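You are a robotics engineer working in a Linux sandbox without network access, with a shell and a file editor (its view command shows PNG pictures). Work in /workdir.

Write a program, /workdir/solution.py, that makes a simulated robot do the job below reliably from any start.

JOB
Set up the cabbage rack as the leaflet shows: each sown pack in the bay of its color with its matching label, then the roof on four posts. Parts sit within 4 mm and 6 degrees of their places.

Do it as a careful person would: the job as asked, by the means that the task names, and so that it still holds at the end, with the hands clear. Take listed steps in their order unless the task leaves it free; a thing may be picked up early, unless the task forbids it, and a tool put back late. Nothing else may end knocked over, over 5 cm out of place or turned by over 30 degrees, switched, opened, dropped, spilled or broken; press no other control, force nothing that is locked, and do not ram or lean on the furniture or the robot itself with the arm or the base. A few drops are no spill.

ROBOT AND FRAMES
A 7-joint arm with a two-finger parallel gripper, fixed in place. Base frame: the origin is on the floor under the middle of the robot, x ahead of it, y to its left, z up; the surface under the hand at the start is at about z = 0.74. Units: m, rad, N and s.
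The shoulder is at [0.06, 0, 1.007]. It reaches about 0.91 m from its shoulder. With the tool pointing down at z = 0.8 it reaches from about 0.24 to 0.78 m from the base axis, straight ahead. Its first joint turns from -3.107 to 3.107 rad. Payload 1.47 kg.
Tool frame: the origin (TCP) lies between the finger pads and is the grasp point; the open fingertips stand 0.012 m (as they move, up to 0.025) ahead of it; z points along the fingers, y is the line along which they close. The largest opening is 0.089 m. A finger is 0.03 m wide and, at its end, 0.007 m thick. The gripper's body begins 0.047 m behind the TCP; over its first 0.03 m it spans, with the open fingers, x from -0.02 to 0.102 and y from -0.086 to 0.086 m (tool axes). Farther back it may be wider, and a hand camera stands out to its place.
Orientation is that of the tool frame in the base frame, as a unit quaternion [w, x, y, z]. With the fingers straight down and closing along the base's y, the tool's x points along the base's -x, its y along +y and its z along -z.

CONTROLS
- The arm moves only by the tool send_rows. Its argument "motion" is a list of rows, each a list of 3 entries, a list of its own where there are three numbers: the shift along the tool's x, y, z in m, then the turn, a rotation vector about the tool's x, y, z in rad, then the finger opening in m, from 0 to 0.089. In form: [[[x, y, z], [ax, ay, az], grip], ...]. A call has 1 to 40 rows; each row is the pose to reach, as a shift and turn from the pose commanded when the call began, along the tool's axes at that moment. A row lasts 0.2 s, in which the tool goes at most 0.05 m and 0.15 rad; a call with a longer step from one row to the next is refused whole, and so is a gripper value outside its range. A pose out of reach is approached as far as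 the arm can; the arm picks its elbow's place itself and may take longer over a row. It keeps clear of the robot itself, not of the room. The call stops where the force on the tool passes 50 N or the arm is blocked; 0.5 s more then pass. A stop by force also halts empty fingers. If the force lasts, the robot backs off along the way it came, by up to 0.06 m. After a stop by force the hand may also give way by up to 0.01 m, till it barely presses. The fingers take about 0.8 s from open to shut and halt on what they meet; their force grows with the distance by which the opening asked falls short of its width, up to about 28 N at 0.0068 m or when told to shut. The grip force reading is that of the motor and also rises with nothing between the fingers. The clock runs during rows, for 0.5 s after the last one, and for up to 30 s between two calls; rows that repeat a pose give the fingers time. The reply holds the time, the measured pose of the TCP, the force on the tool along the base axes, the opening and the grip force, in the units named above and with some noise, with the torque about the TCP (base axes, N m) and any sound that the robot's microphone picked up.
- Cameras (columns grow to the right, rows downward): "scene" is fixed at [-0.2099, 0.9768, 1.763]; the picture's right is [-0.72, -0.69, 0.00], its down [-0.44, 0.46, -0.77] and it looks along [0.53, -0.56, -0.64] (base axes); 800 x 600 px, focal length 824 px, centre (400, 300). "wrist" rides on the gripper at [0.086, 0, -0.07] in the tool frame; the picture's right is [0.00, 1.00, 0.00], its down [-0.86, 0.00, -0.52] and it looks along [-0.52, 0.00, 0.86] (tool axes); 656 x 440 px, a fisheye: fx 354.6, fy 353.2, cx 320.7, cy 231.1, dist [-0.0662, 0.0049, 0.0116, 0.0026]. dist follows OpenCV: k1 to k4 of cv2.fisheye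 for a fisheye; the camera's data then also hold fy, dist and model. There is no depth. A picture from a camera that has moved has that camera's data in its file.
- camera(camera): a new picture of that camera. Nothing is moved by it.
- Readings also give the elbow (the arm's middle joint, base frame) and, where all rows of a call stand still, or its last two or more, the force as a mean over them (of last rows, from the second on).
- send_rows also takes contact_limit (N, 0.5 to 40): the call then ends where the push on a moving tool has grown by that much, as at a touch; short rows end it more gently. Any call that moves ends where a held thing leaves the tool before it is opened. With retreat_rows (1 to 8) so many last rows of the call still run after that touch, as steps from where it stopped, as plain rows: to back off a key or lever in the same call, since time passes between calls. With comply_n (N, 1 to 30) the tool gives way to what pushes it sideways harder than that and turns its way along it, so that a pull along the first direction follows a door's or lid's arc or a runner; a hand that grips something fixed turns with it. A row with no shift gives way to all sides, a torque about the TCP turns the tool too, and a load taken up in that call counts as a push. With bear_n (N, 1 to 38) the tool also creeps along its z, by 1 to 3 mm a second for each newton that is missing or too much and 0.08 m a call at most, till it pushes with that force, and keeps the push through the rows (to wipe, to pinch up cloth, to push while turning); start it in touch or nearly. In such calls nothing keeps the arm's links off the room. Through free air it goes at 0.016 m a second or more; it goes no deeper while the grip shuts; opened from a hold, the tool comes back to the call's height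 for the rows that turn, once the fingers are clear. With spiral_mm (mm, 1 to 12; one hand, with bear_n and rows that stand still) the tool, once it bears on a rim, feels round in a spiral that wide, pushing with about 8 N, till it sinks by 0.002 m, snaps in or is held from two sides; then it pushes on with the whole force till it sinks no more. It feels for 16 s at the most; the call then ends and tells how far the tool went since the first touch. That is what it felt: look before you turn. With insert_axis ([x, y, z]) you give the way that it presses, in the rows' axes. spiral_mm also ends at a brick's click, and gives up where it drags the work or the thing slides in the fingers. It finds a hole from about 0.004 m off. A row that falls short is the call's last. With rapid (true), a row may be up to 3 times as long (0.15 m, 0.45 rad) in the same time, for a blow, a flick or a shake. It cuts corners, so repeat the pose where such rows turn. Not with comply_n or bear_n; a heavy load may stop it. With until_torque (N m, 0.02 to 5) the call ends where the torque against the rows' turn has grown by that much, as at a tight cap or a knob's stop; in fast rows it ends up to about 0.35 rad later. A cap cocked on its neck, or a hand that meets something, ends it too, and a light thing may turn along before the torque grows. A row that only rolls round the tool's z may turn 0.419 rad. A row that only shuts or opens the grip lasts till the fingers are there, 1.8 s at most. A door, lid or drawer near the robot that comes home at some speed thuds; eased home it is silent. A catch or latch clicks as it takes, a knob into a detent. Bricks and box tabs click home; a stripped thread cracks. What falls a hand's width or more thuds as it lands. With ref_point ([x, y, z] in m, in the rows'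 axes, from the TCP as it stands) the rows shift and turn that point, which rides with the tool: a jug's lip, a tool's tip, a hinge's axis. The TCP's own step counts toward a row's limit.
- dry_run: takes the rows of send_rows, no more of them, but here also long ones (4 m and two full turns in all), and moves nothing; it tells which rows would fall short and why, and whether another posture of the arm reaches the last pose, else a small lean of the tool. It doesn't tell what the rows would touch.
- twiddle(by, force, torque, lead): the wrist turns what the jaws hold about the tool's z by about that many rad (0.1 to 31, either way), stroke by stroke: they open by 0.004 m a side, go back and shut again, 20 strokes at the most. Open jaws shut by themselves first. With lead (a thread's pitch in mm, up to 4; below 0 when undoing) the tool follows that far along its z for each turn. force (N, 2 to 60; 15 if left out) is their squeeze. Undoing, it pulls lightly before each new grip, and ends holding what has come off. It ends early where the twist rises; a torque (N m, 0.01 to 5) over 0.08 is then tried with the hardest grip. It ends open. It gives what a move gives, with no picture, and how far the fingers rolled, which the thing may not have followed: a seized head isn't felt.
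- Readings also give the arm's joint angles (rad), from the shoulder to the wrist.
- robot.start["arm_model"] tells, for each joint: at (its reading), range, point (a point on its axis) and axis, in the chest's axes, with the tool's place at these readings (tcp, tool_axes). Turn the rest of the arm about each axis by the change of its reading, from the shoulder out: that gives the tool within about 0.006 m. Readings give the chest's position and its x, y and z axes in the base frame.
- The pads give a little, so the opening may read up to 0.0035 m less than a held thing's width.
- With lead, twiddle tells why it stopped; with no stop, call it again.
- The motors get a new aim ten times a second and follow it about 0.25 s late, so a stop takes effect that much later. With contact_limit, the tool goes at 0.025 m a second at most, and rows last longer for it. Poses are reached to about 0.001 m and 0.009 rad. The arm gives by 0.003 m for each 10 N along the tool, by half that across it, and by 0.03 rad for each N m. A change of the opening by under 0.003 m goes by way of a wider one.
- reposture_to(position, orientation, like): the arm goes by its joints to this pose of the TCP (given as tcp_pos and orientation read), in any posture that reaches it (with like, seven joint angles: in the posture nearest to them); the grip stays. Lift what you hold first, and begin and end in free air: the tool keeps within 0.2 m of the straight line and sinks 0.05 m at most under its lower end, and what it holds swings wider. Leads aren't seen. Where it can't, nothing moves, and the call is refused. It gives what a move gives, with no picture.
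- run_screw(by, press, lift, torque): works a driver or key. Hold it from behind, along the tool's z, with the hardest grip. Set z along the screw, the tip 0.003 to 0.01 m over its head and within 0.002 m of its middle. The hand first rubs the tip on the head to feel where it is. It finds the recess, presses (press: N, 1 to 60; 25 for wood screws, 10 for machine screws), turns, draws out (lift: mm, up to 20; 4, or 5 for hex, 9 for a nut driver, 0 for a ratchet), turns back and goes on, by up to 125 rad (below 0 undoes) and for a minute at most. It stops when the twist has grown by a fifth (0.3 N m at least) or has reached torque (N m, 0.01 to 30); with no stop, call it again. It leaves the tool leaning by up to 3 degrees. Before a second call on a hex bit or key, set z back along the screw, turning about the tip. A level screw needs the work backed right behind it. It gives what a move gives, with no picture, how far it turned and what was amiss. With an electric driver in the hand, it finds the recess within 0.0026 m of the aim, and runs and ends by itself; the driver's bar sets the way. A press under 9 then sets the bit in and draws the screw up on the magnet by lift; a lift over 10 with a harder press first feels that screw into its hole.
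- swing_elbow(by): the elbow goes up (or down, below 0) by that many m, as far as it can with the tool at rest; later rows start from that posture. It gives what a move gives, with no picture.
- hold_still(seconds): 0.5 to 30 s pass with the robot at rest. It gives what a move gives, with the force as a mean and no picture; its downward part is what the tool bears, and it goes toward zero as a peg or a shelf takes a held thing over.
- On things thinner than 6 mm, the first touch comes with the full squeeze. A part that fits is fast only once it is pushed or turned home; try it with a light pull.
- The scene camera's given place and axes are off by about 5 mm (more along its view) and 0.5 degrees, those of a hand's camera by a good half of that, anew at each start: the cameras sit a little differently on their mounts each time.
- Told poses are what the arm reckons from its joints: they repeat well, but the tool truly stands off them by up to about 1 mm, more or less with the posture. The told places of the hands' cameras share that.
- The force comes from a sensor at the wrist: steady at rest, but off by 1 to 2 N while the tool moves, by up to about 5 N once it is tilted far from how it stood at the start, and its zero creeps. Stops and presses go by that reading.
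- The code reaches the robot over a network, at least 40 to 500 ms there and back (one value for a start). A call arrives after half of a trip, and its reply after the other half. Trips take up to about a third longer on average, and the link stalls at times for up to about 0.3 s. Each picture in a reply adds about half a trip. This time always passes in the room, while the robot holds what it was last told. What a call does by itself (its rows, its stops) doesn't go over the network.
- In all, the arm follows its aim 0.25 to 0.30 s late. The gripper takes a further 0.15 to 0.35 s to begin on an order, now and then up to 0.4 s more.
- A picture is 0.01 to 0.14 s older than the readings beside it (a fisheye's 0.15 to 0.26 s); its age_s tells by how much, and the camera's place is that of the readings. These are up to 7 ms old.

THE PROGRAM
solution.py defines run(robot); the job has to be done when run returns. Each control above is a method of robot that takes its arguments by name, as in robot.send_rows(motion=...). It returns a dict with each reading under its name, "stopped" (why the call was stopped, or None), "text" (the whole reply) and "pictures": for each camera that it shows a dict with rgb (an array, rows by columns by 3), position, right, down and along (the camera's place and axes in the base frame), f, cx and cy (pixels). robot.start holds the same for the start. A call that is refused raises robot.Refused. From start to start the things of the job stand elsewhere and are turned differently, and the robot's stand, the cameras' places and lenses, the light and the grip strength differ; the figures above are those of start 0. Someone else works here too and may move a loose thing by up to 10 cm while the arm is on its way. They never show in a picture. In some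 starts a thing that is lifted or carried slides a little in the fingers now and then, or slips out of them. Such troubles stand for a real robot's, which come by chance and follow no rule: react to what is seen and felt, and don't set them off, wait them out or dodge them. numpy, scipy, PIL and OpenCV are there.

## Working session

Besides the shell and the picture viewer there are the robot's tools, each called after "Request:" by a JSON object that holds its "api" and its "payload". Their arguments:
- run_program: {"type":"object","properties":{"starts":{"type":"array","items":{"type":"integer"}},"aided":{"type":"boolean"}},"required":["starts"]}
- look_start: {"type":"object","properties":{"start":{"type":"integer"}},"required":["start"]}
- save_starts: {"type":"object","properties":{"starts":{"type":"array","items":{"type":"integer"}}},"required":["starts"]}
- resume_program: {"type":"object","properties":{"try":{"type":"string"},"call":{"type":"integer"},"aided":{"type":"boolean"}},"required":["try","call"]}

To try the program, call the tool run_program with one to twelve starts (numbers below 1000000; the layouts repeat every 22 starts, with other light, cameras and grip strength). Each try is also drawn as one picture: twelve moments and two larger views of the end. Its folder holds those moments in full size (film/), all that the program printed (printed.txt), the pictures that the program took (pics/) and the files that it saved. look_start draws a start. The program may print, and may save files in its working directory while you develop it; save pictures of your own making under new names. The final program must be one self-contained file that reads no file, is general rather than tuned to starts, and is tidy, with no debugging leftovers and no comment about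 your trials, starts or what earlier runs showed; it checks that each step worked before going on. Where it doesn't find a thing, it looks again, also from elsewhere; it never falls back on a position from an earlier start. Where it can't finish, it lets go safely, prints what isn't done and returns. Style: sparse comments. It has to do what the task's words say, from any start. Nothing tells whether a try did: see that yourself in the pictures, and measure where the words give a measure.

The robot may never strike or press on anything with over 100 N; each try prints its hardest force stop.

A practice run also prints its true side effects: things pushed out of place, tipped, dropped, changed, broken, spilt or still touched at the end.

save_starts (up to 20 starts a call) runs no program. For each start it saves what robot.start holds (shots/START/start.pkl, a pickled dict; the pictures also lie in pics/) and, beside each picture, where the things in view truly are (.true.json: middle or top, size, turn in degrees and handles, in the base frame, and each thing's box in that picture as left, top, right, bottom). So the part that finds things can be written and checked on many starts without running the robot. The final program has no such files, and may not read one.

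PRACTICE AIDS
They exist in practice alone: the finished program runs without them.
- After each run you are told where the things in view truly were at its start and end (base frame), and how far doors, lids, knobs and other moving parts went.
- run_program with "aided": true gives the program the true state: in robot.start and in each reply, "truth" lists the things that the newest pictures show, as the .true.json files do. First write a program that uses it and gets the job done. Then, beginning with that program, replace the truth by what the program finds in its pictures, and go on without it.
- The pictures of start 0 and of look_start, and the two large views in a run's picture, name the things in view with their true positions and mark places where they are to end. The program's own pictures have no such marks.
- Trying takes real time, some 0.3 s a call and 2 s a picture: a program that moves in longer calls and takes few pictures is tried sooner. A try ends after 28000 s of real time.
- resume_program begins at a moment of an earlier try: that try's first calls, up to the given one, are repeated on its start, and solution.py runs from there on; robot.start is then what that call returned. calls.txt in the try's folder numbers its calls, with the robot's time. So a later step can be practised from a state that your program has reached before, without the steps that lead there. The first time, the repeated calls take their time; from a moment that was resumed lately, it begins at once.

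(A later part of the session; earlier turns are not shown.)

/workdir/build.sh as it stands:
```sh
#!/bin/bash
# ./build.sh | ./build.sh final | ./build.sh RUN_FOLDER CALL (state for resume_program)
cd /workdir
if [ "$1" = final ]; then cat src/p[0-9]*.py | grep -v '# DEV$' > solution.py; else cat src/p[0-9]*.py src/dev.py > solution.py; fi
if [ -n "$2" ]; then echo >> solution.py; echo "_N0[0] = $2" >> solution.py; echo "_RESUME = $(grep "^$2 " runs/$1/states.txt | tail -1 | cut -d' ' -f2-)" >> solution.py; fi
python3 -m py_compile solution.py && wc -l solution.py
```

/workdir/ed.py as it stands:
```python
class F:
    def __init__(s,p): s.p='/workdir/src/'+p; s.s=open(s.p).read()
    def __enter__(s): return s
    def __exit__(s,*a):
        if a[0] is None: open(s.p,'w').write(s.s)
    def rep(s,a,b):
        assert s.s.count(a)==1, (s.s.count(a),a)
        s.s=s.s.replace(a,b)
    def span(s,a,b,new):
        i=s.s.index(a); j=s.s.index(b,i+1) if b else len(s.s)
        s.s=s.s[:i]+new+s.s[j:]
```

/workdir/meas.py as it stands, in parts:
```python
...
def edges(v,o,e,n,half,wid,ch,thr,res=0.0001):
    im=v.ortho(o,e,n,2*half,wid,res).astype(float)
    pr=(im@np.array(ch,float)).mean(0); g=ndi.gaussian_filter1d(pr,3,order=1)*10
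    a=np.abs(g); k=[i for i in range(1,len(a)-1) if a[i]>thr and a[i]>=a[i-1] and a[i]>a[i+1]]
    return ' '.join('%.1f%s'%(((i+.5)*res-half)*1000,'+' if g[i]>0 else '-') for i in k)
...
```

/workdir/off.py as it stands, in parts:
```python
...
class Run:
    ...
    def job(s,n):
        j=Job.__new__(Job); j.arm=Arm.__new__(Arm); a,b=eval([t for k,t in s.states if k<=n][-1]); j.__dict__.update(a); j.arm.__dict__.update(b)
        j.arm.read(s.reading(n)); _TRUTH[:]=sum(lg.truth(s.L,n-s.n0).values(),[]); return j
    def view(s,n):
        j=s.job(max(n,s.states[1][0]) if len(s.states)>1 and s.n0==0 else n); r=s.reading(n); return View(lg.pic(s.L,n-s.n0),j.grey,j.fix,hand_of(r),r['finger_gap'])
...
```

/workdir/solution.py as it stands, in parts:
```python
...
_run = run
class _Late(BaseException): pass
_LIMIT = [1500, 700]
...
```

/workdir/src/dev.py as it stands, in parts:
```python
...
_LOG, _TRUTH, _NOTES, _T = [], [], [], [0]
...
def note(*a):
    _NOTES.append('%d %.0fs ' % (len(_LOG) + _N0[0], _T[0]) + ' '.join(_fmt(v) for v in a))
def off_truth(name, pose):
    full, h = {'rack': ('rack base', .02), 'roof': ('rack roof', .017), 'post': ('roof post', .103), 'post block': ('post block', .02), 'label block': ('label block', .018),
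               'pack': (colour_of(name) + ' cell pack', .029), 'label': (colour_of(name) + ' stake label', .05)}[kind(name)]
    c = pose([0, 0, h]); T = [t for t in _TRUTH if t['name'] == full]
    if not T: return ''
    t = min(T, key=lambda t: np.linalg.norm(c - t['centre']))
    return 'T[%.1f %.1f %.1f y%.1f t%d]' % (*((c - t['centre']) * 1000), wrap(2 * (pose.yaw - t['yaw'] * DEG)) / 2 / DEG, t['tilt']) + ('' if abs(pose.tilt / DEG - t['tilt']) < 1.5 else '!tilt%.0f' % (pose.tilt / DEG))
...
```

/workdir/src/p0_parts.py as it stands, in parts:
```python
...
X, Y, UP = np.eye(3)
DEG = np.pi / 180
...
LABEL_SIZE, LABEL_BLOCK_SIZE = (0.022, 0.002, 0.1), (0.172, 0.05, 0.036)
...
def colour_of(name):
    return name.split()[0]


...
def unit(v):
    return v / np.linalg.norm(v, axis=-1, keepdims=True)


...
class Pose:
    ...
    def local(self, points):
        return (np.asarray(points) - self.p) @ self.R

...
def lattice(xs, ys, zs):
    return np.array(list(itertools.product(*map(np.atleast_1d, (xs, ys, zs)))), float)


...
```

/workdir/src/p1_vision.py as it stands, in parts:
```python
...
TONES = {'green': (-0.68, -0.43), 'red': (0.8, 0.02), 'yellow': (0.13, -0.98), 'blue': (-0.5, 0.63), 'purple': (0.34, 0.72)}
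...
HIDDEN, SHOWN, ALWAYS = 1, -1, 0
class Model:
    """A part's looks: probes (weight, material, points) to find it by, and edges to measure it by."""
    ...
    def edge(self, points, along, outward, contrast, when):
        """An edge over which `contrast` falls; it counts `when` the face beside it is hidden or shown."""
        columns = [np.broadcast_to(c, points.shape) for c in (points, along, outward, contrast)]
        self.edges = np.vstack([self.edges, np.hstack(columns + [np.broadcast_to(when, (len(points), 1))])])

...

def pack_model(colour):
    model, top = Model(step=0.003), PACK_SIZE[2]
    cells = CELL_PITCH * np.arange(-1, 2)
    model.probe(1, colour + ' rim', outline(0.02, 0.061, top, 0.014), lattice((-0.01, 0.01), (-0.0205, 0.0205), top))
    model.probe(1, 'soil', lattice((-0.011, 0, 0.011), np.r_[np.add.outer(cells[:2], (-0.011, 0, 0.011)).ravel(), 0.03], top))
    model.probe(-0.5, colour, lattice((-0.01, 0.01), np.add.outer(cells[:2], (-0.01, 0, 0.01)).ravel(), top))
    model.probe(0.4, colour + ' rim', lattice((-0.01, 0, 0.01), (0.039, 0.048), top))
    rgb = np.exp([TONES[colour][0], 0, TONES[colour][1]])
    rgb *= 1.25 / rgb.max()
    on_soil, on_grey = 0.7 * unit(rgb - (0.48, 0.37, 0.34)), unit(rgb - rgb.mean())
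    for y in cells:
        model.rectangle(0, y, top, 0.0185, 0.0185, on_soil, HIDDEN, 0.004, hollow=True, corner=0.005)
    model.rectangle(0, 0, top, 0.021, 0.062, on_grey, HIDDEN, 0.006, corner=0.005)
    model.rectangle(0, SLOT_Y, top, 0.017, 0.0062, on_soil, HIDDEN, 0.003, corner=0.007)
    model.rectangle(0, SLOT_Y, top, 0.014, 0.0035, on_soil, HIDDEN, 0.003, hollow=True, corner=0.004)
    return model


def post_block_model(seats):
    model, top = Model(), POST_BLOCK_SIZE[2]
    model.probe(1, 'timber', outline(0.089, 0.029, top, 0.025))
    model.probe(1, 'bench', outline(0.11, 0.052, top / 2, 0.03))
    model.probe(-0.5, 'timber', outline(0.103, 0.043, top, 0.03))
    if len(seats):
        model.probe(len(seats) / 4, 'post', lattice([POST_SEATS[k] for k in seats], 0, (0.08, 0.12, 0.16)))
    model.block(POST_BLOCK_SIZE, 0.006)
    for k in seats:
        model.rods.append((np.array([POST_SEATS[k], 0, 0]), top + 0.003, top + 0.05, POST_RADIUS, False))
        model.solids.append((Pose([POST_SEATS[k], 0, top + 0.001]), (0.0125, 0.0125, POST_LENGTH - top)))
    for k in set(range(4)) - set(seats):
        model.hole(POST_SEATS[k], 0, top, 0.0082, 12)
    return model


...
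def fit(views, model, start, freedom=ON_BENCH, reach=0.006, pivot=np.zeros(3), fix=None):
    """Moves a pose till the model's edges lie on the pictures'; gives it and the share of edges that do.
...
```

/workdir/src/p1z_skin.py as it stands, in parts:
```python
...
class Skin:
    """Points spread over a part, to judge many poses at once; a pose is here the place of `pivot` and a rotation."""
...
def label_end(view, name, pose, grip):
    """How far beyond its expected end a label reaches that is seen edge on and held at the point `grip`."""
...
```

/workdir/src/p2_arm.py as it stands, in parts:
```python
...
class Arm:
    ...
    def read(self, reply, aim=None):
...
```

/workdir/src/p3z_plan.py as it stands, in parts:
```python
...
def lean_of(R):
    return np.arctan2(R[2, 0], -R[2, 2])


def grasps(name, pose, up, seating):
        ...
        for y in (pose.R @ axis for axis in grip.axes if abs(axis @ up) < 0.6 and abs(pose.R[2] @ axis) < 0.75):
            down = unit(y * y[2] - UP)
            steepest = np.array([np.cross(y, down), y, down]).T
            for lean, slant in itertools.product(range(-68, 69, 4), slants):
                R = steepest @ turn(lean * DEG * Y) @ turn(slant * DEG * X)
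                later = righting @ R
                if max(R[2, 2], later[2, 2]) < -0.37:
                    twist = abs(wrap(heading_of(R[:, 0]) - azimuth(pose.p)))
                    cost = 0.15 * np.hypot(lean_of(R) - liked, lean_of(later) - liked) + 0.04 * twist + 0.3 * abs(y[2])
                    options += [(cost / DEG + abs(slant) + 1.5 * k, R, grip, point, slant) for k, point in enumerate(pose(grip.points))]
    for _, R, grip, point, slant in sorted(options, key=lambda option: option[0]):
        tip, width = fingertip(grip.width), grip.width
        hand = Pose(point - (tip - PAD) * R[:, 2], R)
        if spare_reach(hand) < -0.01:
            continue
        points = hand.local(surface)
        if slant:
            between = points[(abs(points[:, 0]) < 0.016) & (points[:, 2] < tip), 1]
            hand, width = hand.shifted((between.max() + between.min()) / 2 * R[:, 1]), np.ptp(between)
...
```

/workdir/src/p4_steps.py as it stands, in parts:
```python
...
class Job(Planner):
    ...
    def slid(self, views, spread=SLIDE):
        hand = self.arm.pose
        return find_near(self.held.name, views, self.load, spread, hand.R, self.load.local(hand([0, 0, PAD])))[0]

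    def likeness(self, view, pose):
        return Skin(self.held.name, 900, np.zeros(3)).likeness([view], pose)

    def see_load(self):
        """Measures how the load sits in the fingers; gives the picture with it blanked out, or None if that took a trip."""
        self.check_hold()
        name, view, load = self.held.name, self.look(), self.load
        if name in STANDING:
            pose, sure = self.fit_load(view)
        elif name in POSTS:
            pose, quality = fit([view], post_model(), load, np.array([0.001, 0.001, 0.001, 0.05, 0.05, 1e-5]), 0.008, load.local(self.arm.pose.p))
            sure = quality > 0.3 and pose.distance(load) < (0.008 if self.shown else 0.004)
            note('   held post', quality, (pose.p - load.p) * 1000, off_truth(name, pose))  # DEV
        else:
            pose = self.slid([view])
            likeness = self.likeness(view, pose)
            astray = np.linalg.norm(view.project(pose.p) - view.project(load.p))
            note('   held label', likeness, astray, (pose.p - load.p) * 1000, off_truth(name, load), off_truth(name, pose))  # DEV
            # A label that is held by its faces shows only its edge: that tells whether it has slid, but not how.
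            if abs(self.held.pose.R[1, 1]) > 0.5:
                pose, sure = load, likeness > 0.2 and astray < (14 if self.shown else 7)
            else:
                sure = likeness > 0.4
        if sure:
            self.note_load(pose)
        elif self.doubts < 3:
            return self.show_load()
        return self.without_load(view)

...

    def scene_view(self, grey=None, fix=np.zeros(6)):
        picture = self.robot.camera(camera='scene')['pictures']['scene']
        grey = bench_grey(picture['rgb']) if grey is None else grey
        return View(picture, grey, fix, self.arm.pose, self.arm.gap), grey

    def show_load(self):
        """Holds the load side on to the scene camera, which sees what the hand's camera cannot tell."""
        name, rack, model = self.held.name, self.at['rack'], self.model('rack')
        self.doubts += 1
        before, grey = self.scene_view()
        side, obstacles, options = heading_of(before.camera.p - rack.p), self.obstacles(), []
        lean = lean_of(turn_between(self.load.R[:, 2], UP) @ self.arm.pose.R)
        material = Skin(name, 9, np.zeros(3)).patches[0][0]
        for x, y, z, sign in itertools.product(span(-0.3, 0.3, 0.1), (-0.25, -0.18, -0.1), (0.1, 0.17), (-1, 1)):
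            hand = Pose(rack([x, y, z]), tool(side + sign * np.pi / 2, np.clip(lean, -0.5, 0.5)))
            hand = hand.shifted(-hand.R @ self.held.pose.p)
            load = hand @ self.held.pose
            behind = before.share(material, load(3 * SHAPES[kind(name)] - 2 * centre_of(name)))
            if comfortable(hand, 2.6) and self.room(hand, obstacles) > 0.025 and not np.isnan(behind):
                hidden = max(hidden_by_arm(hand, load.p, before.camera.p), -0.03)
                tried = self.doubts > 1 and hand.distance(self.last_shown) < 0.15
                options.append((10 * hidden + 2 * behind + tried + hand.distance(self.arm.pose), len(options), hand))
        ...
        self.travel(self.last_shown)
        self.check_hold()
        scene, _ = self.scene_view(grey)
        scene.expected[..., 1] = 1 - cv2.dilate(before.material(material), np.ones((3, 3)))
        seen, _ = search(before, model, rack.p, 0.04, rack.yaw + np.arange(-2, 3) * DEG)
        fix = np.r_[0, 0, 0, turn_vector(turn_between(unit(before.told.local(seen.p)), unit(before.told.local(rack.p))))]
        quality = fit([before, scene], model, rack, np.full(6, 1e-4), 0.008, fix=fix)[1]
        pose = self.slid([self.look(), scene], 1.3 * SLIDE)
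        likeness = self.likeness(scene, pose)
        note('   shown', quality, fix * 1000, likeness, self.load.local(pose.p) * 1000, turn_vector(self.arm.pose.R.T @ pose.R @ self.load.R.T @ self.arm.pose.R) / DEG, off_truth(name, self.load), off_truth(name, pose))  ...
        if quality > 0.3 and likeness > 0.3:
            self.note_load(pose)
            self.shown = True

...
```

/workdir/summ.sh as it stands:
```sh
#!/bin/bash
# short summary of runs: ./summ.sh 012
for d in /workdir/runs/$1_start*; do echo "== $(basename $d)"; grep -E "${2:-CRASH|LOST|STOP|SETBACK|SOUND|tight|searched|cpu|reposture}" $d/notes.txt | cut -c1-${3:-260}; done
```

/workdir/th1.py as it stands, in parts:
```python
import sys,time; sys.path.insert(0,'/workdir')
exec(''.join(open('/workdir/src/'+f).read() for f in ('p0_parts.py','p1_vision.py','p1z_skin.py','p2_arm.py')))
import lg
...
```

```bash
cd /workdir && python3 - <<'E'
from ed import F
with F('p1_vision.py') as f:
    f.span("    rgb = np.exp([TONES[colour][0]","    for y in cells:","""    rgb = paint_of(colour)
    on_soil, on_grey = 0.7 * unit(rgb - (0.48, 0.37, 0.34)), unit(rgb - rgb.mean())
""")
    f.rep("def pack_model(colour):",'''def paint_of(colour):
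    rgb = np.exp([TONES[colour][0], 0, TONES[colour][1]])
    return 1.25 * rgb / rgb.max()


def pack_model(colour):''')
    f.rep("def post_block_model(seats):",'''def label_model(colour, side):
    """The outline of a label, and the white patch on one side of it."""
    model, rgb, y = Model(), paint_of(colour), side * LABEL_SIZE[1] / 2
    on_grey, on_paint = unit(rgb - rgb.mean()), unit(1.4 - rgb)
    for sign in (-1, 1):
        model.edge(lattice(sign * 0.011, y, span(0.014, 0.096, 0.003)), UP, sign * X, on_grey, ALWAYS)
        model.edge(lattice(sign * 0.009, y, span(0.043, 0.091, 0.003)), UP, sign * X, on_paint, ALWAYS)
        model.edge(lattice(span(-0.007, 0.007, 0.001), y, 0.067 + sign * 0.026), X, sign * UP, on_paint, ALWAYS)
        slant = unit(np.array([sign * 0.007, 0, 0.012]))
        model.edge((sign * 0.004, y, 0) + np.outer(span(0.002, 0.012, 0.001), slant), slant, sign * np.cross(Y, slant), on_grey, ALWAYS)
    return model


def post_block_model(seats):''')
with F('p4_steps.py') as f:
    f.span("        else:\n            pose = self.slid([view])","        if sure:","""        elif abs(self.held.pose.R[1, 1]) > 0.5:
            # A label that is held by its faces shows only its edge: that tells whether it has slid, but not how.
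            pose, sure = load, abs(label_end(view, name, load, self.arm.pose.p)) < 0.0055
            note('   held label', label_end(view, name, load, self.arm.pose.p) * 1000, off_truth(name, load))  # DEV
        else:
            pose, sure = self.fit_label(view)
""")
    f.rep("    def scene_view(",'''    def fit_label(self, view):
        """The same for a label that is held by its edges."""
        load = self.load
        model, pivot = label_model(colour_of(self.held.name), np.sign(load.local(view.camera.p)[1])), load.local(self.arm.pose([0, 0, 0.025]))
        fits = [fit([view], model, start, np.array([0.001, 0.001, 0.003, 0.1, 0.02, 0.03]), 0.004, pivot) for start in (load, self.slid([view]))]
        pose, quality = max(fits, key=lambda f: f[1])
        note('   held label by edges', [f[1] for f in fits], (pose.p - load.p) * 1000, pose.tilt / DEG, off_truth(self.held.name, load), off_truth(self.held.name, pose))  # DEV
        return pose, quality > 0.45

    def scene_view(''')
    f.rep("""
    def likeness(self, view, pose):
        return Skin(self.held.name, 900, np.zeros(3)).likeness([view], pose)
""","")
    f.rep("likeness = self.likeness(scene, pose)","likeness = skin.likeness([scene], pose)")
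    f.rep("        material = Skin(name, 9, np.zeros(3)).patches[0][0]\n","        skin = Skin(name, 900, np.zeros(3))\n        material = skin.patches[0][0]\n")
with F('p3z_plan.py') as f:
    f.rep("+ 0.04 * twist + 0.3 * abs(y[2])\n","+ 0.04 * twist + 0.3 * abs(y[2])\n                    cost += 0.5 * max(0, -lean_of(later)) * (what == 'label' and pose.tilt > 1)\n")
E
./build.sh; cat > tl1.py <<'E'
exec(open('off.py').read())
r=Run('016_start17'); ims=[]
for n in (224,228,230,234,236,240,242):
    j=r.job(n); v=r.view(n); p,ok=j.fit_label(v); print(_NOTES[-1], (p.R[:,2]).round(3))
E
python3 tl1.py
```

```text
1974 solution.py
0 0s    held label by edges [0.866 0.818] [0.439 0.579 0.701] 0.898 T[-0.3 -0.6 1.0 y0.0 t1] T[-0.1 -0.6 1.7 y-0.1 t1] [-0.005 -0.015  1.   ]
0 0s    held label by edges [0.802 0.75] [-0.95 2.14 0.782] 24.5 T[0.4 -1.3 0.4 y0.7 t21]!tilt23 T[0.1 -0.7 0.6 y0.2 t21]!tilt25 [ 0.29  -0.297  0.91 ]
0 0s    held label by edges [0.808 0.735] [0.866 1.19 0.277] 1.04 T[0.7 -0.9 1.0 y0.3 t2]!tilt0 T[1.1 -0.2 1.3 y0.6 t2] [-0.012 -0.014  1.   ]
0 0s    held label by edges [0.788 0.778] [-0.888 1.49 0.924] 24.5 T[0.2 -1.2 -0.3 y0.1 t21]!tilt23 T[-0.1 -0.8 0.1 y-0.0 t21]!tilt24 [ 0.287 -0.298  0.91 ]
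0 0s    held label by edges [0.849 0.835] [1.27 0.92 0.681] 1.21 T[0.7 -0.9 -0.2 y-0.9 t2]!tilt0 T[1.2 -0.2 0.5 y-0.5 t2] [-0.02  -0.007  1.   ]
0 0s    held label by edges [0.765 0.774] [0.773 -0.636 -0.318] 23.8 T[0.1 -0.3 0.9 y-0.6 t21]!tilt25 T[0.3 -0.8 0.9 y-1.0 t21]!tilt24 [ 0.283 -0.288  0.915]
0 0s    held label by edges [0.832 0.845] [3.14 0.729 0.584] 1.33 T[0.4 -0.6 0.9 y-1.8 t4]!tilt0 T[2.2 0.1 1.4 y-1.6 t4]!tilt1 [-0.023 -0.005  1.   ]
```

```bash
cd /workdir && ./build.sh && python3 - <<'E'
import re
s=open('solution.py').read()
print(s[s.index('class _Late'):])
E
```

```text
1974 solution.py
class _Late(BaseException): pass
_LIMIT = [1500, 700]
def _late(*a): raise _Late('out of time')
def run(robot):
    t0 = time.process_time(); _LIMIT.append(time.time())
    try:
        import signal; signal.signal(signal.SIGALRM, _late); signal.alarm(_LIMIT[0] + 60)
    except Exception as e: note('no alarm', e)
    try:
        _run(_Spy(robot))
    except (Exception, _Late) as e:
        _LIMIT[:2] = 1e9, 1e9
        note('CRASH', repr(e), [(f.name, f.lineno) for f in traceback.extract_tb(e.__traceback__)][3:]); print('CRASH', repr(e)); open('crash.txt', 'w').write(traceback.format_exc())
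        _Spy(robot).camera(camera='wrist'); _Spy(robot).camera(camera='scene')
    finally:
        try: signal.alarm(0)
        except Exception: pass
        import resource; note('rss', resource.getrusage(0).ru_maxrss // 1024, 'real', time.time() - _LIMIT[2])
        note('cpu', time.process_time() - t0)
        pickle.dump((robot.start, _LOG), open('log.pkl', 'wb')); open('states.txt', 'w').write('\n'.join(_STATES)); open('notes.txt', 'w').write('\n'.join(_NOTES) + '\n')
```

```bash
cd /workdir && sed -i 's/^_LIMIT = \[1500, 700\]/_LIMIT = [40, 12]/; s/signal.alarm(_LIMIT\[0\] + 60)/signal.alarm(8)/' solution.py && grep -n "_LIMIT = \|signal.alarm" solution.py
```

```text
1956:_LIMIT = [40, 12]
1961:        import signal; signal.signal(signal.SIGALRM, _late); signal.alarm(8)
1970:        try: signal.alarm(0)
```

Request:
{"api": "run_program", "payload": {"starts": [0], "aided": true}}

```text
start 0: the program ran to its end; ended at 11 s after 4 calls; force stops 0; side effects: none; picture: runs/017_start0/film.png
truly, at the start (base frame, m): rack base middle [0.547, 0.089, 0.76], turned -95.0 degrees; green cell pack middle [0.6, 0.431, 0.769], turned 80.0 degrees; green stake label middle [0.403, -0.245, 0.796], turned -119.0 degrees; red cell pack middle [0.388, 0.521, 0.769], turned 84.0 degrees; red stake label middle [0.45, -0.161, 0.796], turned -119.0 degrees; yellow cell pack middle [0.659, 0.564, 0.769], turned 53.0 degrees; yellow stake label middle [0.387, -0.273, 0.796], turned -119.0 degrees; blue cell pack middle [0.582, 0.323, 0.769], turned -81.0 degrees; blue stake label middle [0.432, -0.187, 0.796], turned -119.0 degrees; purple cell pack middle [0.427, 0.364, 0.769], turned 177.0 degrees; purple stake label middle [0.416,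 -0.215, 0.796], turned -119.0 degrees; roof post middle [0.624, -0.166, 0.849], turned -68.0 degrees; roof post middle [0.642, -0.21, 0.849], turned -68.0 degrees; roof post middle [0.66, -0.255, 0.849], turned -68.0 degrees; roof post middle [0.678, -0.299, 0.849], turned -68.0 degrees; rack roof middle [0.347, 0.103, 0.757], turned -90.0 degrees
truly, at the end (base frame, m): rack base middle [0.547, 0.089, 0.76], turned -95.0 degrees; green cell pack middle [0.6, 0.431, 0.769], turned 80.0 degrees; green stake label middle [0.403, -0.245, 0.796], turned -119.0 degrees; red cell pack middle [0.388, 0.521, 0.769], turned 84.0 degrees; red stake label middle [0.45, -0.161, 0.796], turned -119.0 degrees; yellow cell pack middle [0.659, 0.564, 0.769], turned 53.0 degrees; yellow stake label middle [0.387, -0.273, 0.796], turned -119.0 degrees; blue cell pack middle [0.582, 0.323, 0.769], turned -81.0 degrees; blue stake label middle [0.432, -0.187, 0.796], turned -119.0 degrees; purple cell pack middle [0.427, 0.364, 0.769], turned 177.0 degrees; purple stake label middle [0.416, -0.215, 0.796], turned -119.0 degrees; roof post middle [0.624, -0.166, 0.849], turned -68.0 degrees; roof post middle [0.642, -0.21, 0.849], turned -68.0 degrees; roof post middle [0.66, -0.255, 0.849], turned -68.0 degrees; roof post middle [0.678, -0.299, 0.849], turned -68.0 degrees; rack roof middle [0.347, 0.103, 0.757], turned -90.0 degrees
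CRASH _Late('out of time')
```

```bash
cd /workdir; tail -4 runs/017_start0/notes.txt | cut -c1-250; ./build.sh
```

```text
0 0s STEP get_to_know
2 10s CRASH _Late('out of time') [('get_to_know', 1251), ('survey', 1168), ('look_out', 1152), ('look', 1079), ('call', 1947), ('call', 67), ('_answer', 47), ('nap', 27), ('_late', 1957)]
4 10s rss 136 real 13.3
4 10s cpu 0.369
1974 solution.py
```

Request:
{"api": "run_program", "payload": {"starts": [0,12,15,17,1,9], "aided": true}}

```text
start 0: the program ran to its end; ended at 638 s after 304 calls; force stops 0; side effects: none; picture: runs/018_start0/film.png
truly, at the start (base frame, m): rack base middle [0.547, 0.089, 0.76], turned -95.0 degrees; green cell pack middle [0.6, 0.431, 0.769], turned 80.0 degrees; green stake label middle [0.403, -0.245, 0.796], turned -119.0 degrees; red cell pack middle [0.388, 0.521, 0.769], turned 84.0 degrees; red stake label middle [0.45, -0.161, 0.796], turned -119.0 degrees; yellow cell pack middle [0.659, 0.564, 0.769], turned 53.0 degrees; yellow stake label middle [0.387, -0.273, 0.796], turned -119.0 degrees; blue cell pack middle [0.582, 0.323, 0.769], turned -81.0 degrees; blue stake label middle [0.432, -0.187, 0.796], turned -119.0 degrees; purple cell pack middle [0.427, 0.364, 0.769], turned 177.0 degrees; purple stake label middle [0.416, -0.215, 0.796], turned -119.0 degrees; roof post middle [0.624, -0.166, 0.849], turned -68.0 degrees; roof post middle [0.642, -0.21, 0.849], turned -68.0 degrees; roof post middle [0.66, -0.255, 0.849], turned -68.0 degrees; roof post middle [0.678, -0.299, 0.849], turned -68.0 degrees; rack roof middle [0.347, 0.103, 0.757], turned -90.0 degrees
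truly, at the end (base frame, m): rack base middle [0.547, 0.089, 0.76], turned -95.0 degrees; green cell pack middle [0.558, 0.204, 0.779], turned -96.0 degrees; green stake label middle [0.402, -0.244, 0.796], turned -119.0 degrees; red cell pack middle [0.553, 0.147, 0.779], turned -95.0 degrees; red stake label middle [0.448, -0.16, 0.796], turned -119.0 degrees; yellow cell pack middle [0.548, 0.089, 0.779], turned -95.0 degrees; yellow stake label middle [0.387, -0.273, 0.796], turned -119.0 degrees; blue cell pack middle [0.543, 0.031, 0.779], turned -95.0 degrees; blue stake label middle [0.586, 0.028, 0.822], turned -95.0 degrees; purple cell pack middle [0.536, -0.027, 0.779], turned -95.0 degrees; purple stake label middle [0.416, -0.215, 0.796], turned -119.0 degrees; roof post middle [0.624, -0.166, 0.849], turned -68.0 degrees; roof post middle [0.642, -0.21, 0.849], turned -68.0 degrees; roof post middle [0.66, -0.255, 0.849], turned -68.0 degrees; roof post middle [0.678, -0.299, 0.849], turned -68.0 degrees; rack roof middle [0.347, 0.103, 0.757], turned -90.0 degrees
Not done: green label, red label, yellow label, blue label, purple label, first post, second post, third post, fourth post, roof (the blue label is not to be found).

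start 12: the program ran to its end; ended at 641 s after 363 calls; force stops 0; side effects: none; picture: runs/018_start12/film.png
truly, at the start (base frame, m): rack base middle [0.538, 0.074, 0.76], turned -95.0 degrees; green cell pack middle [0.62, 0.44, 0.769], turned -93.0 degrees; green stake label middle [0.397, -0.26, 0.796], turned -91.0 degrees; red cell pack middle [0.412, 0.604, 0.769], turned 62.0 degrees; red stake label middle [0.398, -0.164, 0.796], turned -91.0 degrees; yellow cell pack middle [0.326, 0.39, 0.769], turned 11.0 degrees; yellow stake label middle [0.396, -0.292, 0.796], turned -91.0 degrees; blue cell pack middle [0.594, 0.343, 0.769], turned -70.0 degrees; blue stake label middle [0.395, -0.196, 0.796], turned -91.0 degrees; purple cell pack middle [0.471, 0.433, 0.769], turned -10.0 degrees; purple stake label middle [0.395, -0.227, 0.796], turned -91.0 degrees; roof post middle [0.712, -0.159, 0.849], turned -106.0 degrees; roof post middle [0.699, -0.205, 0.849], turned -106.0 degrees; roof post middle [0.686, -0.252, 0.849], turned -106.0 degrees; roof post middle [0.672, -0.298, 0.849], turned -106.0 degrees; rack roof middle [0.35, 0.062, 0.757], turned -91.0 degrees
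truly, at the end (base frame, m): rack base middle [0.538, 0.074, 0.76], turned -95.0 degrees; green cell pack middle [0.547, 0.19, 0.779], turned -94.0 degrees; green stake label middle [0.395, -0.259, 0.796], turned -90.0 degrees; red cell pack middle [0.542, 0.131, 0.779], turned -95.0 degrees; red stake label middle [0.585, 0.126, 0.822], turned -95.0 degrees; yellow cell pack middle [0.539, 0.074, 0.779], turned -95.0 degrees; yellow stake label middle [0.395, -0.292, 0.796], turned -90.0 degrees; blue cell pack middle [0.534, 0.014, 0.779], turned -95.0 degrees; blue stake label middle [0.575, 0.01, 0.822], turned -95.0 degrees; purple cell pack middle [0.53, -0.04, 0.779], turned -95.0 degrees; purple stake label middle [0.508, -0.141, 0.762], turned -20.0 degrees; roof post middle [0.712, -0.159, 0.849], turned -106.0 degrees; roof post middle [0.699, -0.205, 0.849], turned -106.0 degrees; roof post middle [0.686, -0.252, 0.849], turned -106.0 degrees; roof post middle [0.672, -0.298, 0.849], turned -106.0 degrees; rack roof middle [0.35, 0.062, 0.757], turned -91.0 degrees
Not done: green label, red label, yellow label, blue label, purple label, first post, second post, third post, fourth post, roof (the blue label is not to be found).

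start 15: the program ran to its end; ended at 378 s after 220 calls; force stops 0; side effects: none; picture: runs/018_start15/film.png
truly, at the start (base frame, m): rack base middle [0.437, 0.401, 0.76], turned -46.0 degrees; green cell pack middle [0.254, 0.587, 0.769], turned -62.0 degrees; green stake label middle [0.568, 0.069, 0.796], turned -68.0 degrees; red cell pack middle [0.13, 0.424, 0.769], turned 120.0 degrees; red stake label middle [0.531, 0.158, 0.796], turned -68.0 degrees; yellow cell pack middle [0.091, 0.619, 0.769], turned -13.0 degrees; yellow stake label middle [0.58, 0.04, 0.796], turned -68.0 degrees; blue cell pack middle [0.139, 0.8, 0.769], turned -68.0 degrees; blue stake label middle [0.541, 0.128, 0.796], turned -68.0 degrees; purple cell pack middle [0.044, 0.505, 0.769], turned -125.0 degrees; purple stake label middle [0.553, 0.098, 0.796], turned -68.0 degrees; roof post middle [0.617, 0.198, 0.849], turned -41.0 degrees; roof post middle [0.654, 0.166, 0.849], turned -41.0 degrees; roof post middle [0.69, 0.135, 0.849], turned -41.0 degrees; roof post middle [0.727, 0.104, 0.849], turned -41.0 degrees; rack roof middle [0.309, 0.273, 0.757], turned -51.0 degrees
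truly, at the end (base frame, m): rack base middle [0.437, 0.401, 0.76], turned -46.0 degrees; green cell pack middle [0.357, 0.485, 0.779], turned -46.0 degrees; green stake label middle [0.568, 0.069, 0.796], turned -68.0 degrees; red cell pack middle [0.397, 0.444, 0.779], turned -47.0 degrees; red stake label middle [0.429, 0.473, 0.822], turned -46.0 degrees; yellow cell pack middle [0.438, 0.403, 0.779], turned -46.0 degrees; yellow stake label middle [0.58, 0.04, 0.796], turned -68.0 degrees; blue cell pack middle [0.478, 0.361, 0.779], turned -46.0 degrees; blue stake label middle [0.541, 0.128, 0.796], turned -68.0 degrees; purple cell pack middle [0.518, 0.318, 0.779], turned -46.0 degrees; purple stake label middle [0.553, 0.098, 0.796], turned -68.0 degrees; roof post middle [0.617, 0.198, 0.849], turned -41.0 degrees; roof post middle [0.654, 0.166, 0.849], turned -41.0 degrees; roof post middle [0.69, 0.135, 0.849], turned -41.0 degrees; roof post middle [0.727, 0.104, 0.849], turned -41.0 degrees; rack roof middle [0.309, 0.273, 0.757], turned -51.0 degrees
Not done: green label, red label, yellow label, blue label, purple label, first post, second post, third post, fourth post, roof (the arm was stopped on its way).

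start 17: the program ran to its end; ended at 888 s after 421 calls; force stops 0; side effects: none; picture: runs/018_start17/film.png
truly, at the start (base frame, m): rack base middle [0.662, 0.159, 0.76], turned -92.0 degrees; green cell pack middle [0.694, 0.498, 0.769], turned -88.0 degrees; green stake label middle [0.579, -0.163, 0.796], turned -90.0 degrees; red cell pack middle [0.433, 0.384, 0.769], turned -87.0 degrees; red stake label middle [0.58, -0.067, 0.796], turned -90.0 degrees; yellow cell pack middle [0.596, 0.609, 0.769], turned -109.0 degrees; yellow stake label middle [0.579, -0.195, 0.796], turned -90.0 degrees; blue cell pack middle [0.722, 0.417, 0.769], turned -110.0 degrees; blue stake label middle [0.577, -0.099, 0.796], turned -90.0 degrees; purple cell pack middle [0.457, 0.503, 0.769], turned -137.0 degrees; purple stake label middle [0.577, -0.131, 0.796], turned -90.0 degrees; roof post middle [0.671, -0.107, 0.849], turned -74.0 degrees; roof post middle [0.684, -0.153, 0.849], turned -74.0 degrees; roof post middle [0.698, -0.199, 0.849], turned -74.0 degrees; roof post middle [0.711, -0.245, 0.849], turned -74.0 degrees; rack roof middle [0.461, 0.165, 0.757], turned -92.0 degrees
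truly, at the end (base frame, m): rack base middle [0.662, 0.159, 0.76], turned -92.0 degrees; green cell pack middle [0.665, 0.276, 0.779], turned -92.0 degrees; green stake label middle [0.577, -0.163, 0.796], turned -90.0 degrees; red cell pack middle [0.663, 0.216, 0.779], turned -92.0 degrees; red stake label middle [0.707, 0.214, 0.822], turned -92.0 degrees; yellow cell pack middle [0.662, 0.159, 0.779], turned -92.0 degrees; yellow stake label middle [0.578, -0.195, 0.796], turned -90.0 degrees; blue cell pack middle [0.66, 0.1, 0.779], turned -92.0 degrees; blue stake label middle [0.702, 0.097, 0.822], turned -92.0 degrees; purple cell pack middle [0.658, 0.042, 0.779], turned -91.0 degrees; purple stake label middle [0.576, -0.131, 0.796], turned -90.0 degrees; roof post middle [0.671, -0.107, 0.849], turned -74.0 degrees; roof post middle [0.684, -0.153, 0.849], turned -74.0 degrees; roof post middle [0.698, -0.199, 0.849], turned -74.0 degrees; roof post middle [0.711, -0.245, 0.849], turned -74.0 degrees; rack roof middle [0.461, 0.165, 0.757], turned -92.0 degrees
Not done: green label, red label, yellow label, blue label, purple label, first post, second post, third post, fourth post, roof (the blue label is not to be found).

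start 1: the program ran to its end; ended at 929 s after 493 calls; force stops 0; side effects: none; picture: runs/018_start1/film.png
truly, at the start (base frame, m): rack base middle [0.615, 0.179, 0.76], turned -85.0 degrees; green cell pack middle [0.636, 0.527, 0.769], turned 107.0 degrees; green stake label middle [0.45, -0.135, 0.796], turned -57.0 degrees; red cell pack middle [0.493, 0.448, 0.769], turned -134.0 degrees; red stake label middle [0.397, -0.055, 0.796], turned -57.0 degrees; yellow cell pack middle [0.67, 0.635, 0.769], turned -91.0 degrees; yellow stake label middle [0.467, -0.162, 0.796], turned -57.0 degrees; blue cell pack middle [0.632, 0.442, 0.769], turned -89.0 degrees; blue stake label middle [0.412, -0.083, 0.796], turned -57.0 degrees; purple cell pack middle [0.425, 0.623, 0.769], turned 22.0 degrees; purple stake label middle [0.43, -0.11, 0.796], turned -57.0 degrees; roof post middle [0.624, -0.078, 0.849], turned -73.0 degrees; roof post middle [0.638, -0.124, 0.849], turned -73.0 degrees; roof post middle [0.652, -0.17, 0.849], turned -73.0 degrees; roof post middle [0.666, -0.216, 0.849], turned -73.0 degrees; rack roof middle [0.407, 0.18, 0.757], turned -94.0 degrees
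truly, at the end (base frame, m): rack base middle [0.615, 0.179, 0.76], turned -85.0 degrees; green cell pack middle [0.605, 0.294, 0.779], turned -85.0 degrees; green stake label middle [0.648, 0.298, 0.822], turned 96.0 degrees; red cell pack middle [0.611, 0.237, 0.779], turned -84.0 degrees; red stake label middle [0.654, 0.241, 0.822], turned 95.0 degrees; yellow cell pack middle [0.617, 0.18, 0.779], turned -84.0 degrees; yellow stake label middle [0.66, 0.185, 0.822], turned -84.0 degrees; blue cell pack middle [0.623, 0.121, 0.779], turned -85.0 degrees; blue stake label middle [0.666, 0.124, 0.822], turned -84.0 degrees; purple cell pack middle [0.628, 0.062, 0.779], turned -85.0 degrees; purple stake label middle [0.671, 0.065, 0.822], turned -85.0 degrees; roof post middle [0.624, -0.078, 0.849], turned -73.0 degrees; roof post middle [0.638, -0.124, 0.849], turned -73.0 degrees; roof post middle [0.652, -0.17, 0.849], turned -73.0 degrees; roof post middle [0.666, -0.216, 0.849], turned -73.0 degrees; rack roof middle [0.407, 0.18, 0.757], turned -94.0 degrees
CRASH _Late('out of time')

start 9: the program ran to its end; ended at 534 s after 279 calls; force stops 0; side effects: none; picture: runs/018_start9/film.png
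truly, at the start (base frame, m): rack base middle [0.545, 0.163, 0.76], turned -93.0 degrees; green cell pack middle [0.476, 0.465, 0.769], turned -87.0 degrees; green stake label middle [0.324, -0.164, 0.796], turned -87.0 degrees; red cell pack middle [0.396, 0.398, 0.769], turned -87.0 degrees; red stake label middle [0.319, -0.068, 0.796], turned -87.0 degrees; yellow cell pack middle [0.57, 0.582, 0.769], turned 110.0 degrees; yellow stake label middle [0.325, -0.196, 0.796], turned -87.0 degrees; blue cell pack middle [0.603, 0.401, 0.769], turned -88.0 degrees; blue stake label middle [0.318, -0.1, 0.796], turned -87.0 degrees; purple cell pack middle [0.383, 0.61, 0.769], turned -13.0 degrees; purple stake label middle [0.319, -0.132, 0.796], turned -87.0 degrees; roof post middle [0.649, -0.116, 0.849], turned -118.0 degrees; roof post middle [0.627, -0.159, 0.849], turned -118.0 degrees; roof post middle [0.604, -0.201, 0.849], turned -118.0 degrees; roof post middle [0.582, -0.244, 0.849], turned -118.0 degrees; rack roof middle [0.362, 0.168, 0.757], turned -86.0 degrees
truly, at the end (base frame, m): rack base middle [0.545, 0.163, 0.76], turned -93.0 degrees; green cell pack middle [0.554, 0.278, 0.779], turned -93.0 degrees; red cell pack middle [0.55, 0.222, 0.779], turned -93.0 degrees; red stake label middle [0.593, 0.219, 0.822], turned 87.0 degrees; yellow cell pack middle [0.546, 0.163, 0.779], turned -94.0 degrees; blue cell pack middle [0.542, 0.103, 0.779], turned -93.0 degrees; blue stake label middle [0.32, -0.1, 0.796], turned -87.0 degrees; purple cell pack middle [0.538, 0.047, 0.779], turned -93.0 degrees; roof post middle [0.649, -0.116, 0.849], turned -118.0 degrees; roof post middle [0.627, -0.159, 0.849], turned -118.0 degrees; roof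 post middle [0.604, -0.201, 0.849], turned -118.0 degrees; roof post middle [0.582, -0.244, 0.849], turned -118.0 degrees; rack roof middle [0.362, 0.168, 0.757], turned -86.0 degrees
Not done: green label, red label, yellow label, blue label, purple label, first post, second post, third post, fourth post, roof (the arm was stopped on its way).
```

```bash
cd /workdir; ./summ.sh 018 "CRASH|LOST|STOP|SETBACK|SOUND|tight|searched|cpu|rss|shown|hunt|drag" 220 | head -90
```

```text
== 018_start0
148 317s    hunt blue label 0.627 [0.563 0.0469 0.782] [0.717 -0.192 -0.67] T[-23.0 18.9 -39.7 y-18.0 t0]!tilt132
154 325s    hunted blue label 0.217 [0.475 0.06 0.76] [0.851 0.478 -0.216] T[-110.9 32.0 -62.2 y65.3 t0]!tilt102
156 330s    hunt blue label 0.166 [0.556 0.0124 0.772] [0.318 0.73 0.605] T[-29.6 -15.6 -49.8 y-3.8 t0]!tilt53
158 334s    hunt blue label 0.653 [0.528 0.0364 0.787] [-0.0952 -0.362 -0.927] T[-57.7 8.4 -35.4 y-0.7 t0]!tilt158
164 344s    hunted blue label 0.0789 [0.512 0.0301 0.757] [0.446 -0.836 0.318] T[-74.0 2.1 -64.6 y0.5 t0]!tilt71
166 350s    hunt blue label 0.635 [0.615 0.0935 0.782] [-0.872 -0.0953 -0.479] T[28.7 65.5 -40.3 y8.7 t0]!tilt119
172 361s    hunted blue label 0.0501 [0.502 0.03 0.759] [-0.335 0.885 -0.323] T[-84.1 2.0 -62.7 y-28.0 t0]!tilt109
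174 366s    hunt blue label 0.339 [0.581 -0.004 0.768] [-0.0276 0.826 0.563] T[-5.3 -32.0 -54.3 y-9.4 t0]!tilt56
180 378s    hunted blue label 0.156 [0.477 0.0627 0.76] [-0.745 -0.616 -0.256] T[-108.5 34.7 -61.6 y66.0 t0]!tilt105
182 383s    hunt blue label 0.201 [0.478 0.0626 0.768] [-0.106 -0.961 -0.255] T[-107.7 34.6 -54.2 y88.6 t0]!tilt105
184 389s    hunt blue label 0 [0.363 0.272 0.768] [-0.535 -0.709 -0.459] T[-223.3 243.9 -53.9 y8.6 t0]!tilt117
186 396s    hunt blue label 0 [0.396 -0.249 0.74] [-0 1 0] T[-190.3 -276.6 -82.5 y44.4 t0]!tilt90
186 396s SETBACK the blue label is not to be found
190 403s    hunt blue label 0.947 [0.565 0.0292 0.806] [0.427 -0.0695 -0.902] T[-21.5 1.2 -15.6 y-0.4 t0]!tilt154
196 411s    hunted blue label 0.209 [0.478 0.0601 0.762] [0.642 0.706 -0.3] T[-108.0 32.1 -60.0 y69.9 t0]!tilt107
198 416s    hunt blue label 0.161 [0.474 0.0201 0.766] [-0.449 0.782 -0.432] T[-112.1 -7.9 -56.2 y-76.1 t0]!tilt116
200 420s    hunt blue label 0.14 [0.505 0.0626 0.779] [0.748 -0.39 -0.537] T[-81.3 34.6 -42.9 y32.1 t0]!tilt123
202 426s    hunt blue label 0.667 [0.614 0.0924 0.78] [-0.767 -0.184 -0.614] T[27.5 64.4 -42.3 y18.2 t0]!tilt128
208 437s    hunted blue label -2.88e-10 [0.592 0.0718 0.749] [-0.0136 0.983 0.184] T[6.2 43.8 -73.2 y-77.5 t0]!tilt79
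210 442s    hunt blue label 0.362 [0.591 -0.0218 0.747] [0.321 -0.942 0.101] T[5.0 -49.8 -75.1 y-12.3 t0]!tilt84
216 454s    hunted blue label 0 [0.568 0.0007 0.74] [-0 1 -0] T[-18.3 -27.3 -82.5 y-11.5 t0]!tilt90
218 459s    hunt blue label 0.839 [0.469 0.0378 0.8] [-0.178 -0.0918 -0.98] T[-116.8 9.8 -21.7 y-0.8 t0]!tilt168
224 467s    hunted blue label 0.235 [0.479 0.0173 0.764] [-0.179 0.907 -0.38] T[-107.4 -10.7 -58.2 y-76.5 t0]!tilt112
226 474s    hunt blue label 0 [-0.0461 0.354 0.763] [0.374 -0.815 0.442] T[-632.1 326.5 -59.1 y48.7 t0]!tilt64
228 481s    hunt blue label 0 [0.437 -0.177 0.74] [-0 1 -0] T[-148.9 -205.0 -82.5 y38.7 t0]!tilt90
228 481s SETBACK the blue label is not to be found
232 488s    hunt blue label 0.79 [0.565 0.037 0.79] [0.418 0.0072 -0.908] T[-21.1 9.0 -31.5 y1.9 t0]!tilt155
238 496s    hunted blue label 0.168 [0.48 0.0591 0.766] [0.314 -0.872 -0.376] T[-105.8 31.1 -56.4 y-87.0 t0]!tilt112
240 501s    hunt blue label 0.867 [0.467 0.0355 0.791] [0.403 -0.0547 0.913] T[-118.6 7.5 -31.2 y0.8 t0]!tilt24
246 509s    hunted blue label 0.242 [0.481 0.0609 0.765] [-0.0077 -0.966 -0.26] T[-105.2 32.9 -56.9 y85.1 t0]!tilt105
248 515s    hunt blue label 0.0955 [0.733 0.214 0.741] [-0 1 0] T[146.6 185.6 -81.0 y-84.8 t0]!tilt90
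250 520s    hunt blue label 0.0817 [0.529 0.0261 0.775] [-0.642 -0.521 -0.562] T[-56.6 -1.9 -46.8 y-88.5 t0]!tilt124
252 525s    hunt blue label 0.328 [0.58 -0.0082 0.768] [-0.474 0.749 0.464] T[-6.4 -36.2 -54.1 y-21.4 t0]!tilt62
258 537s    hunted blue label 0.0775 [0.506 0.0317 0.77] [0.681 0.568 -0.461] T[-79.9 3.7 -52.3 y-7.1 t0]!tilt117
260 542s    hunt blue label 0.199 [0.474 0.0211 0.767] [0.14 -0.841 -0.523] T[-111.5 -6.9 -54.8 y-86.9 t0]!tilt122
262 548s    hunt blue label 0 [0.373 0.269 0.766] [0.279 0.833 -0.478] T[-212.6 241.2 -55.7 y-35.6 t0]!tilt119
264 556s    hunt blue label 0.0833 [0.828 0.0064 0.769] [-0.867 0.272 -0.419] T[241.5 -21.6 -52.6 y-42.6 t0]!tilt115
264 556s SETBACK the blue label is not to be found
268 562s    hunt blue label 0.522 [0.566 0.0086 0.78] [-0.769 0.144 -0.623] T[-20.2 -19.4 -42.4 y-8.5 t0]!tilt129
274 571s    hunted blue label 0.176 [0.48 0.0571 0.767] [-0.251 0.86 -0.445] T[-106.3 29.1 -55.4 y-86.3 t0]!tilt116
276 576s    hunt blue label 0.154 [0.478 0.0641 0.764] [0.186 0.912 -0.366] T[-107.6 36.1 -57.8 y86.4 t0]!tilt111
278 580s    hunt blue label 0.0354 [0.556 0.0714 0.778] [0.585 0.478 -0.655] T[-30.1 43.4 -43.7 y-71.4 t0]!tilt131
280 585s    hunt blue label 0.189 [0.573 0.0735 0.775] [-0.195 -0.767 0.611] T[-12.7 45.5 -47.3 y5.0 t0]!tilt52
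282 590s    hunt blue label 0.352 [0.59 -0.0309 0.746] [0.12 -0.987 0.108] T[4.3 -58.9 -76.5 y-3.8 t0]!tilt84
288 602s    hunted blue label 0.0684 [0.512 0.0232 0.78] [0.875 0.465 0.133] T[-74.0 -4.8 -42.1 y21.5 t0]!tilt82
290 607s    hunt blue label 0.0994 [0.489 0.0205 0.765] [0.163 0.867 -0.471] T[-97.2 -7.5 -57.2 y-69.5 t0]!tilt118
292 613s    hunt blue label 0 [0.363 0.258 0.776] [-0.516 -0.585 -0.625] T[-223.2 229.8 -46.0 y-19.7 t0]!tilt129
294 620s    hunt blue label 0.706 [0.523 -0.0142 0.831] [-0.768 -0.626 -0.133] T[-63.4 -42.2 9.0 y-15.5 t0]!tilt98
300 630s    hunted blue label 0.311 [0.471 0.0055 0.774] [0.818 0.489 -0.304] T[-114.9 -22.5 -48.1 y67.2 t0]!tilt108
300 630s SETBACK the blue label is not to be found
304 638s rss 399 real 1.01e+03
304 638s cpu 64.5
== 018_start1
84 165s    searched rack 1.53 [-0.576 -0.531 0.0009]
121 226s    searched rack 0.549 [1.04 0.0492 -0.0018]
125 231s    searched rack 0.534 [-0.455 -0.899 -0.0016]
157 289s    hunt red label 0.497 [0.784 0.336 0.841] [-0.387 -0.842 -0.375] T[130.4 95.1 19.4 y78.5 t1]!tilt112
163 296s    hunted red label 0.383 [0.901 0.317 0.867] [-0.344 0.611 0.713] T[247.1 76.2 44.5 y-80.3 t1]!tilt45
165 302s    hunt red label 0.586 [0.904 0.339 0.767] [-0.661 0.663 0.351] T[249.6 97.8 -54.6 y76.9 t1]!tilt69
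171 310s    hunted red label 0.387 [0.929 0.317 0.898] [0.568 -0.32 0.758] T[275.0 75.8 76.1 y70.6 t1]!tilt41
173 316s    hunt red label 0.326 [0.731 0.216 0.745] [-0.314 0.948 0.0598] T[77.1 -24.9 -76.7 y-27.5 t1]!tilt87
179 327s    hunted red label 0.518 [0.837 0.323 0.847] [-0.376 -0.341 -0.862] T[182.9 81.6 25.2 y74.7 t1]!tilt149
202 373s    hunt blue label 0.0972 [0.788 0.213 0.774] [0.358 -0.838 0.412] T[121.8 88.6 -47.7 y87.9 t0]!tilt66
204 376s    hunt blue label 0.496 [0.673 0.119 0.764] [0.0903 0.869 0.486] T[6.7 -4.8 -57.6 y1.4 t0]!tilt61
210 387s    hunted blue label 0.227 [0.802 0.258 0.746] [-0.335 -0.941 -0.0571] T[136.5 133.6 -76.0 y69.0 t0]!tilt93
212 393s    hunt blue label 0.426 [0.562 0.141 0.767] [0.104 -0.84 -0.533] T[-104.3 16.6 -54.5 y70.0 t0]!tilt122
218 402s    hunted blue label 0.392 [0.563 0.0928 0.763] [0.505 -0.804 -0.313] T[-103.4 -31.2 -58.9 y-69.6 t0]!tilt108
220 408s    hunt blue label 0.542 [0.561 0.0845 0.772] [-0.681 -0.525 -0.51] T[-104.8 -39.5 -49.9 y67.4 t0]!tilt121
226 416s    hunted blue label 0.41 [0.563 0.0928 0.763] [-0.349 0.874 -0.339] T[-103.1 -31.2 -58.8 y-72.3 t0]!tilt110
246 456s    hunt purple label 0.116 [0.793 0.121 0.743] [-0.277 -0.961 0.0034] T[122.0 56.0 -79.2 y74.1 t0]!tilt90
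248 459s    hunt purple label 0.648 [0.681 0.0478 0.759] [-0.0909 0.922 0.377] T[10.3 -17.2 -63.2 y-7.5 t0]!tilt68
254 470s    hunted purple label 0.0719 [0.813 0.0952 0.74] [-0 -1 0] T[141.9 30.2 -82.4 y-5.3 t0]!tilt90
256 476s    hunt purple label 0.648 [0.606 0.0913 0.793] [0.919 -0.142 -0.368] T[-65.4 26.3 -28.9 y67.3 t0]!tilt112
262 486s    hunted purple label 0.36 [0.562 0.0908 0.772] [-0.893 0.35 -0.282] T[-109.3 25.8 -49.6 y-66.5 t0]!tilt106
264 492s    hunt purple label 0.543 [0.675 0.0876 0.775] [0.481 0.808 0.34] T[4.0 22.6 -47.2 y31.2 t0]!tilt70
270 503s    hunted purple label 0.0773 [0.6 0.054 0.758] [-0.251 0.902 0.35] T[-70.9 -11.0 -63.9 y-3.4 t0]!tilt69
272 508s    hunt purple label 0.544 [0.561 0.0884 0.772] [-0.744 0.516 -0.424] T[-110.2 23.4 -50.3 y-68.6 t0]!tilt115
278 516s    hunted purple label 0.377 [0.563 0.0788 0.763] [0.455 0.829 -0.326] T[-108.1 13.8 -58.9 y70.2 t0]!tilt109
280 521s    hunt purple label 0.703 [0.707 0.0814 0.792] [-0.0459 -0.319 -0.947] T[35.8 16.4 -29.8 y6.5 t0]!tilt161
286 531s    hunted purple label 0 [0.671 0.0604 0.75] [0.154 -0.969 0.194] T[0.2 -4.6 -72.2 y57.2 t0]!tilt79
288 538s    hunt purple label 0 [0.311 0.222 0.775] [-0.0808 0.704 -0.705] T[-359.9 156.8 -46.6 y-72.8 t0]!tilt135
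290 545s    hunt purple label 0.711 [0.566 0.0716 0.772] [0.0129 0.944 -0.328] T[-105.1 6.6 -49.7 y74.2 t0]!tilt109
296 553s    hunted purple label 0.419 [0.562 0.0786 0.763] [0.552 0.769 -0.321] T[-108.8 13.6 -59.0 y67.7 t0]!tilt109
316 596s    hunt green label 0.46 [0.816 0.361 0.792] [0.096 -0.818 -0.567] T[166.5 61.6 -29.7 y8.5 t1]!tilt125
322 603s    hunted green label 0.322 [0.868 0.324 0.798] [-0.118 0.782 0.612] T[219.3 25.1 -23.5 y-74.8 t1]!tilt52
324 609s    hunt green label 0.476 [0.647 0.321 0.775] [0.258 0.784 0.565] T[-1.6 21.6 -46.6 y17.0 t1]!tilt56
330 617s    hunted green label 0.026 [0.565 0.293 0.756] [0.99 -0.0522 -0.134] T[-84.0 -5.6 -65.8 y-75.2 t1]!tilt98
332 622s    hunt green label 0.609 [0.677 0.288 0.777] [0.0356 -0.658 0.752] T[28.4 -10.8 -44.6 y-4.0 t1]!tilt41
338 632s    hunted green label 0 [0.625 0.284 0.752] [0.0425 -0.97 0.238] T[-24.0 -15.4 -70.4 y11.4 t1]!tilt76
```

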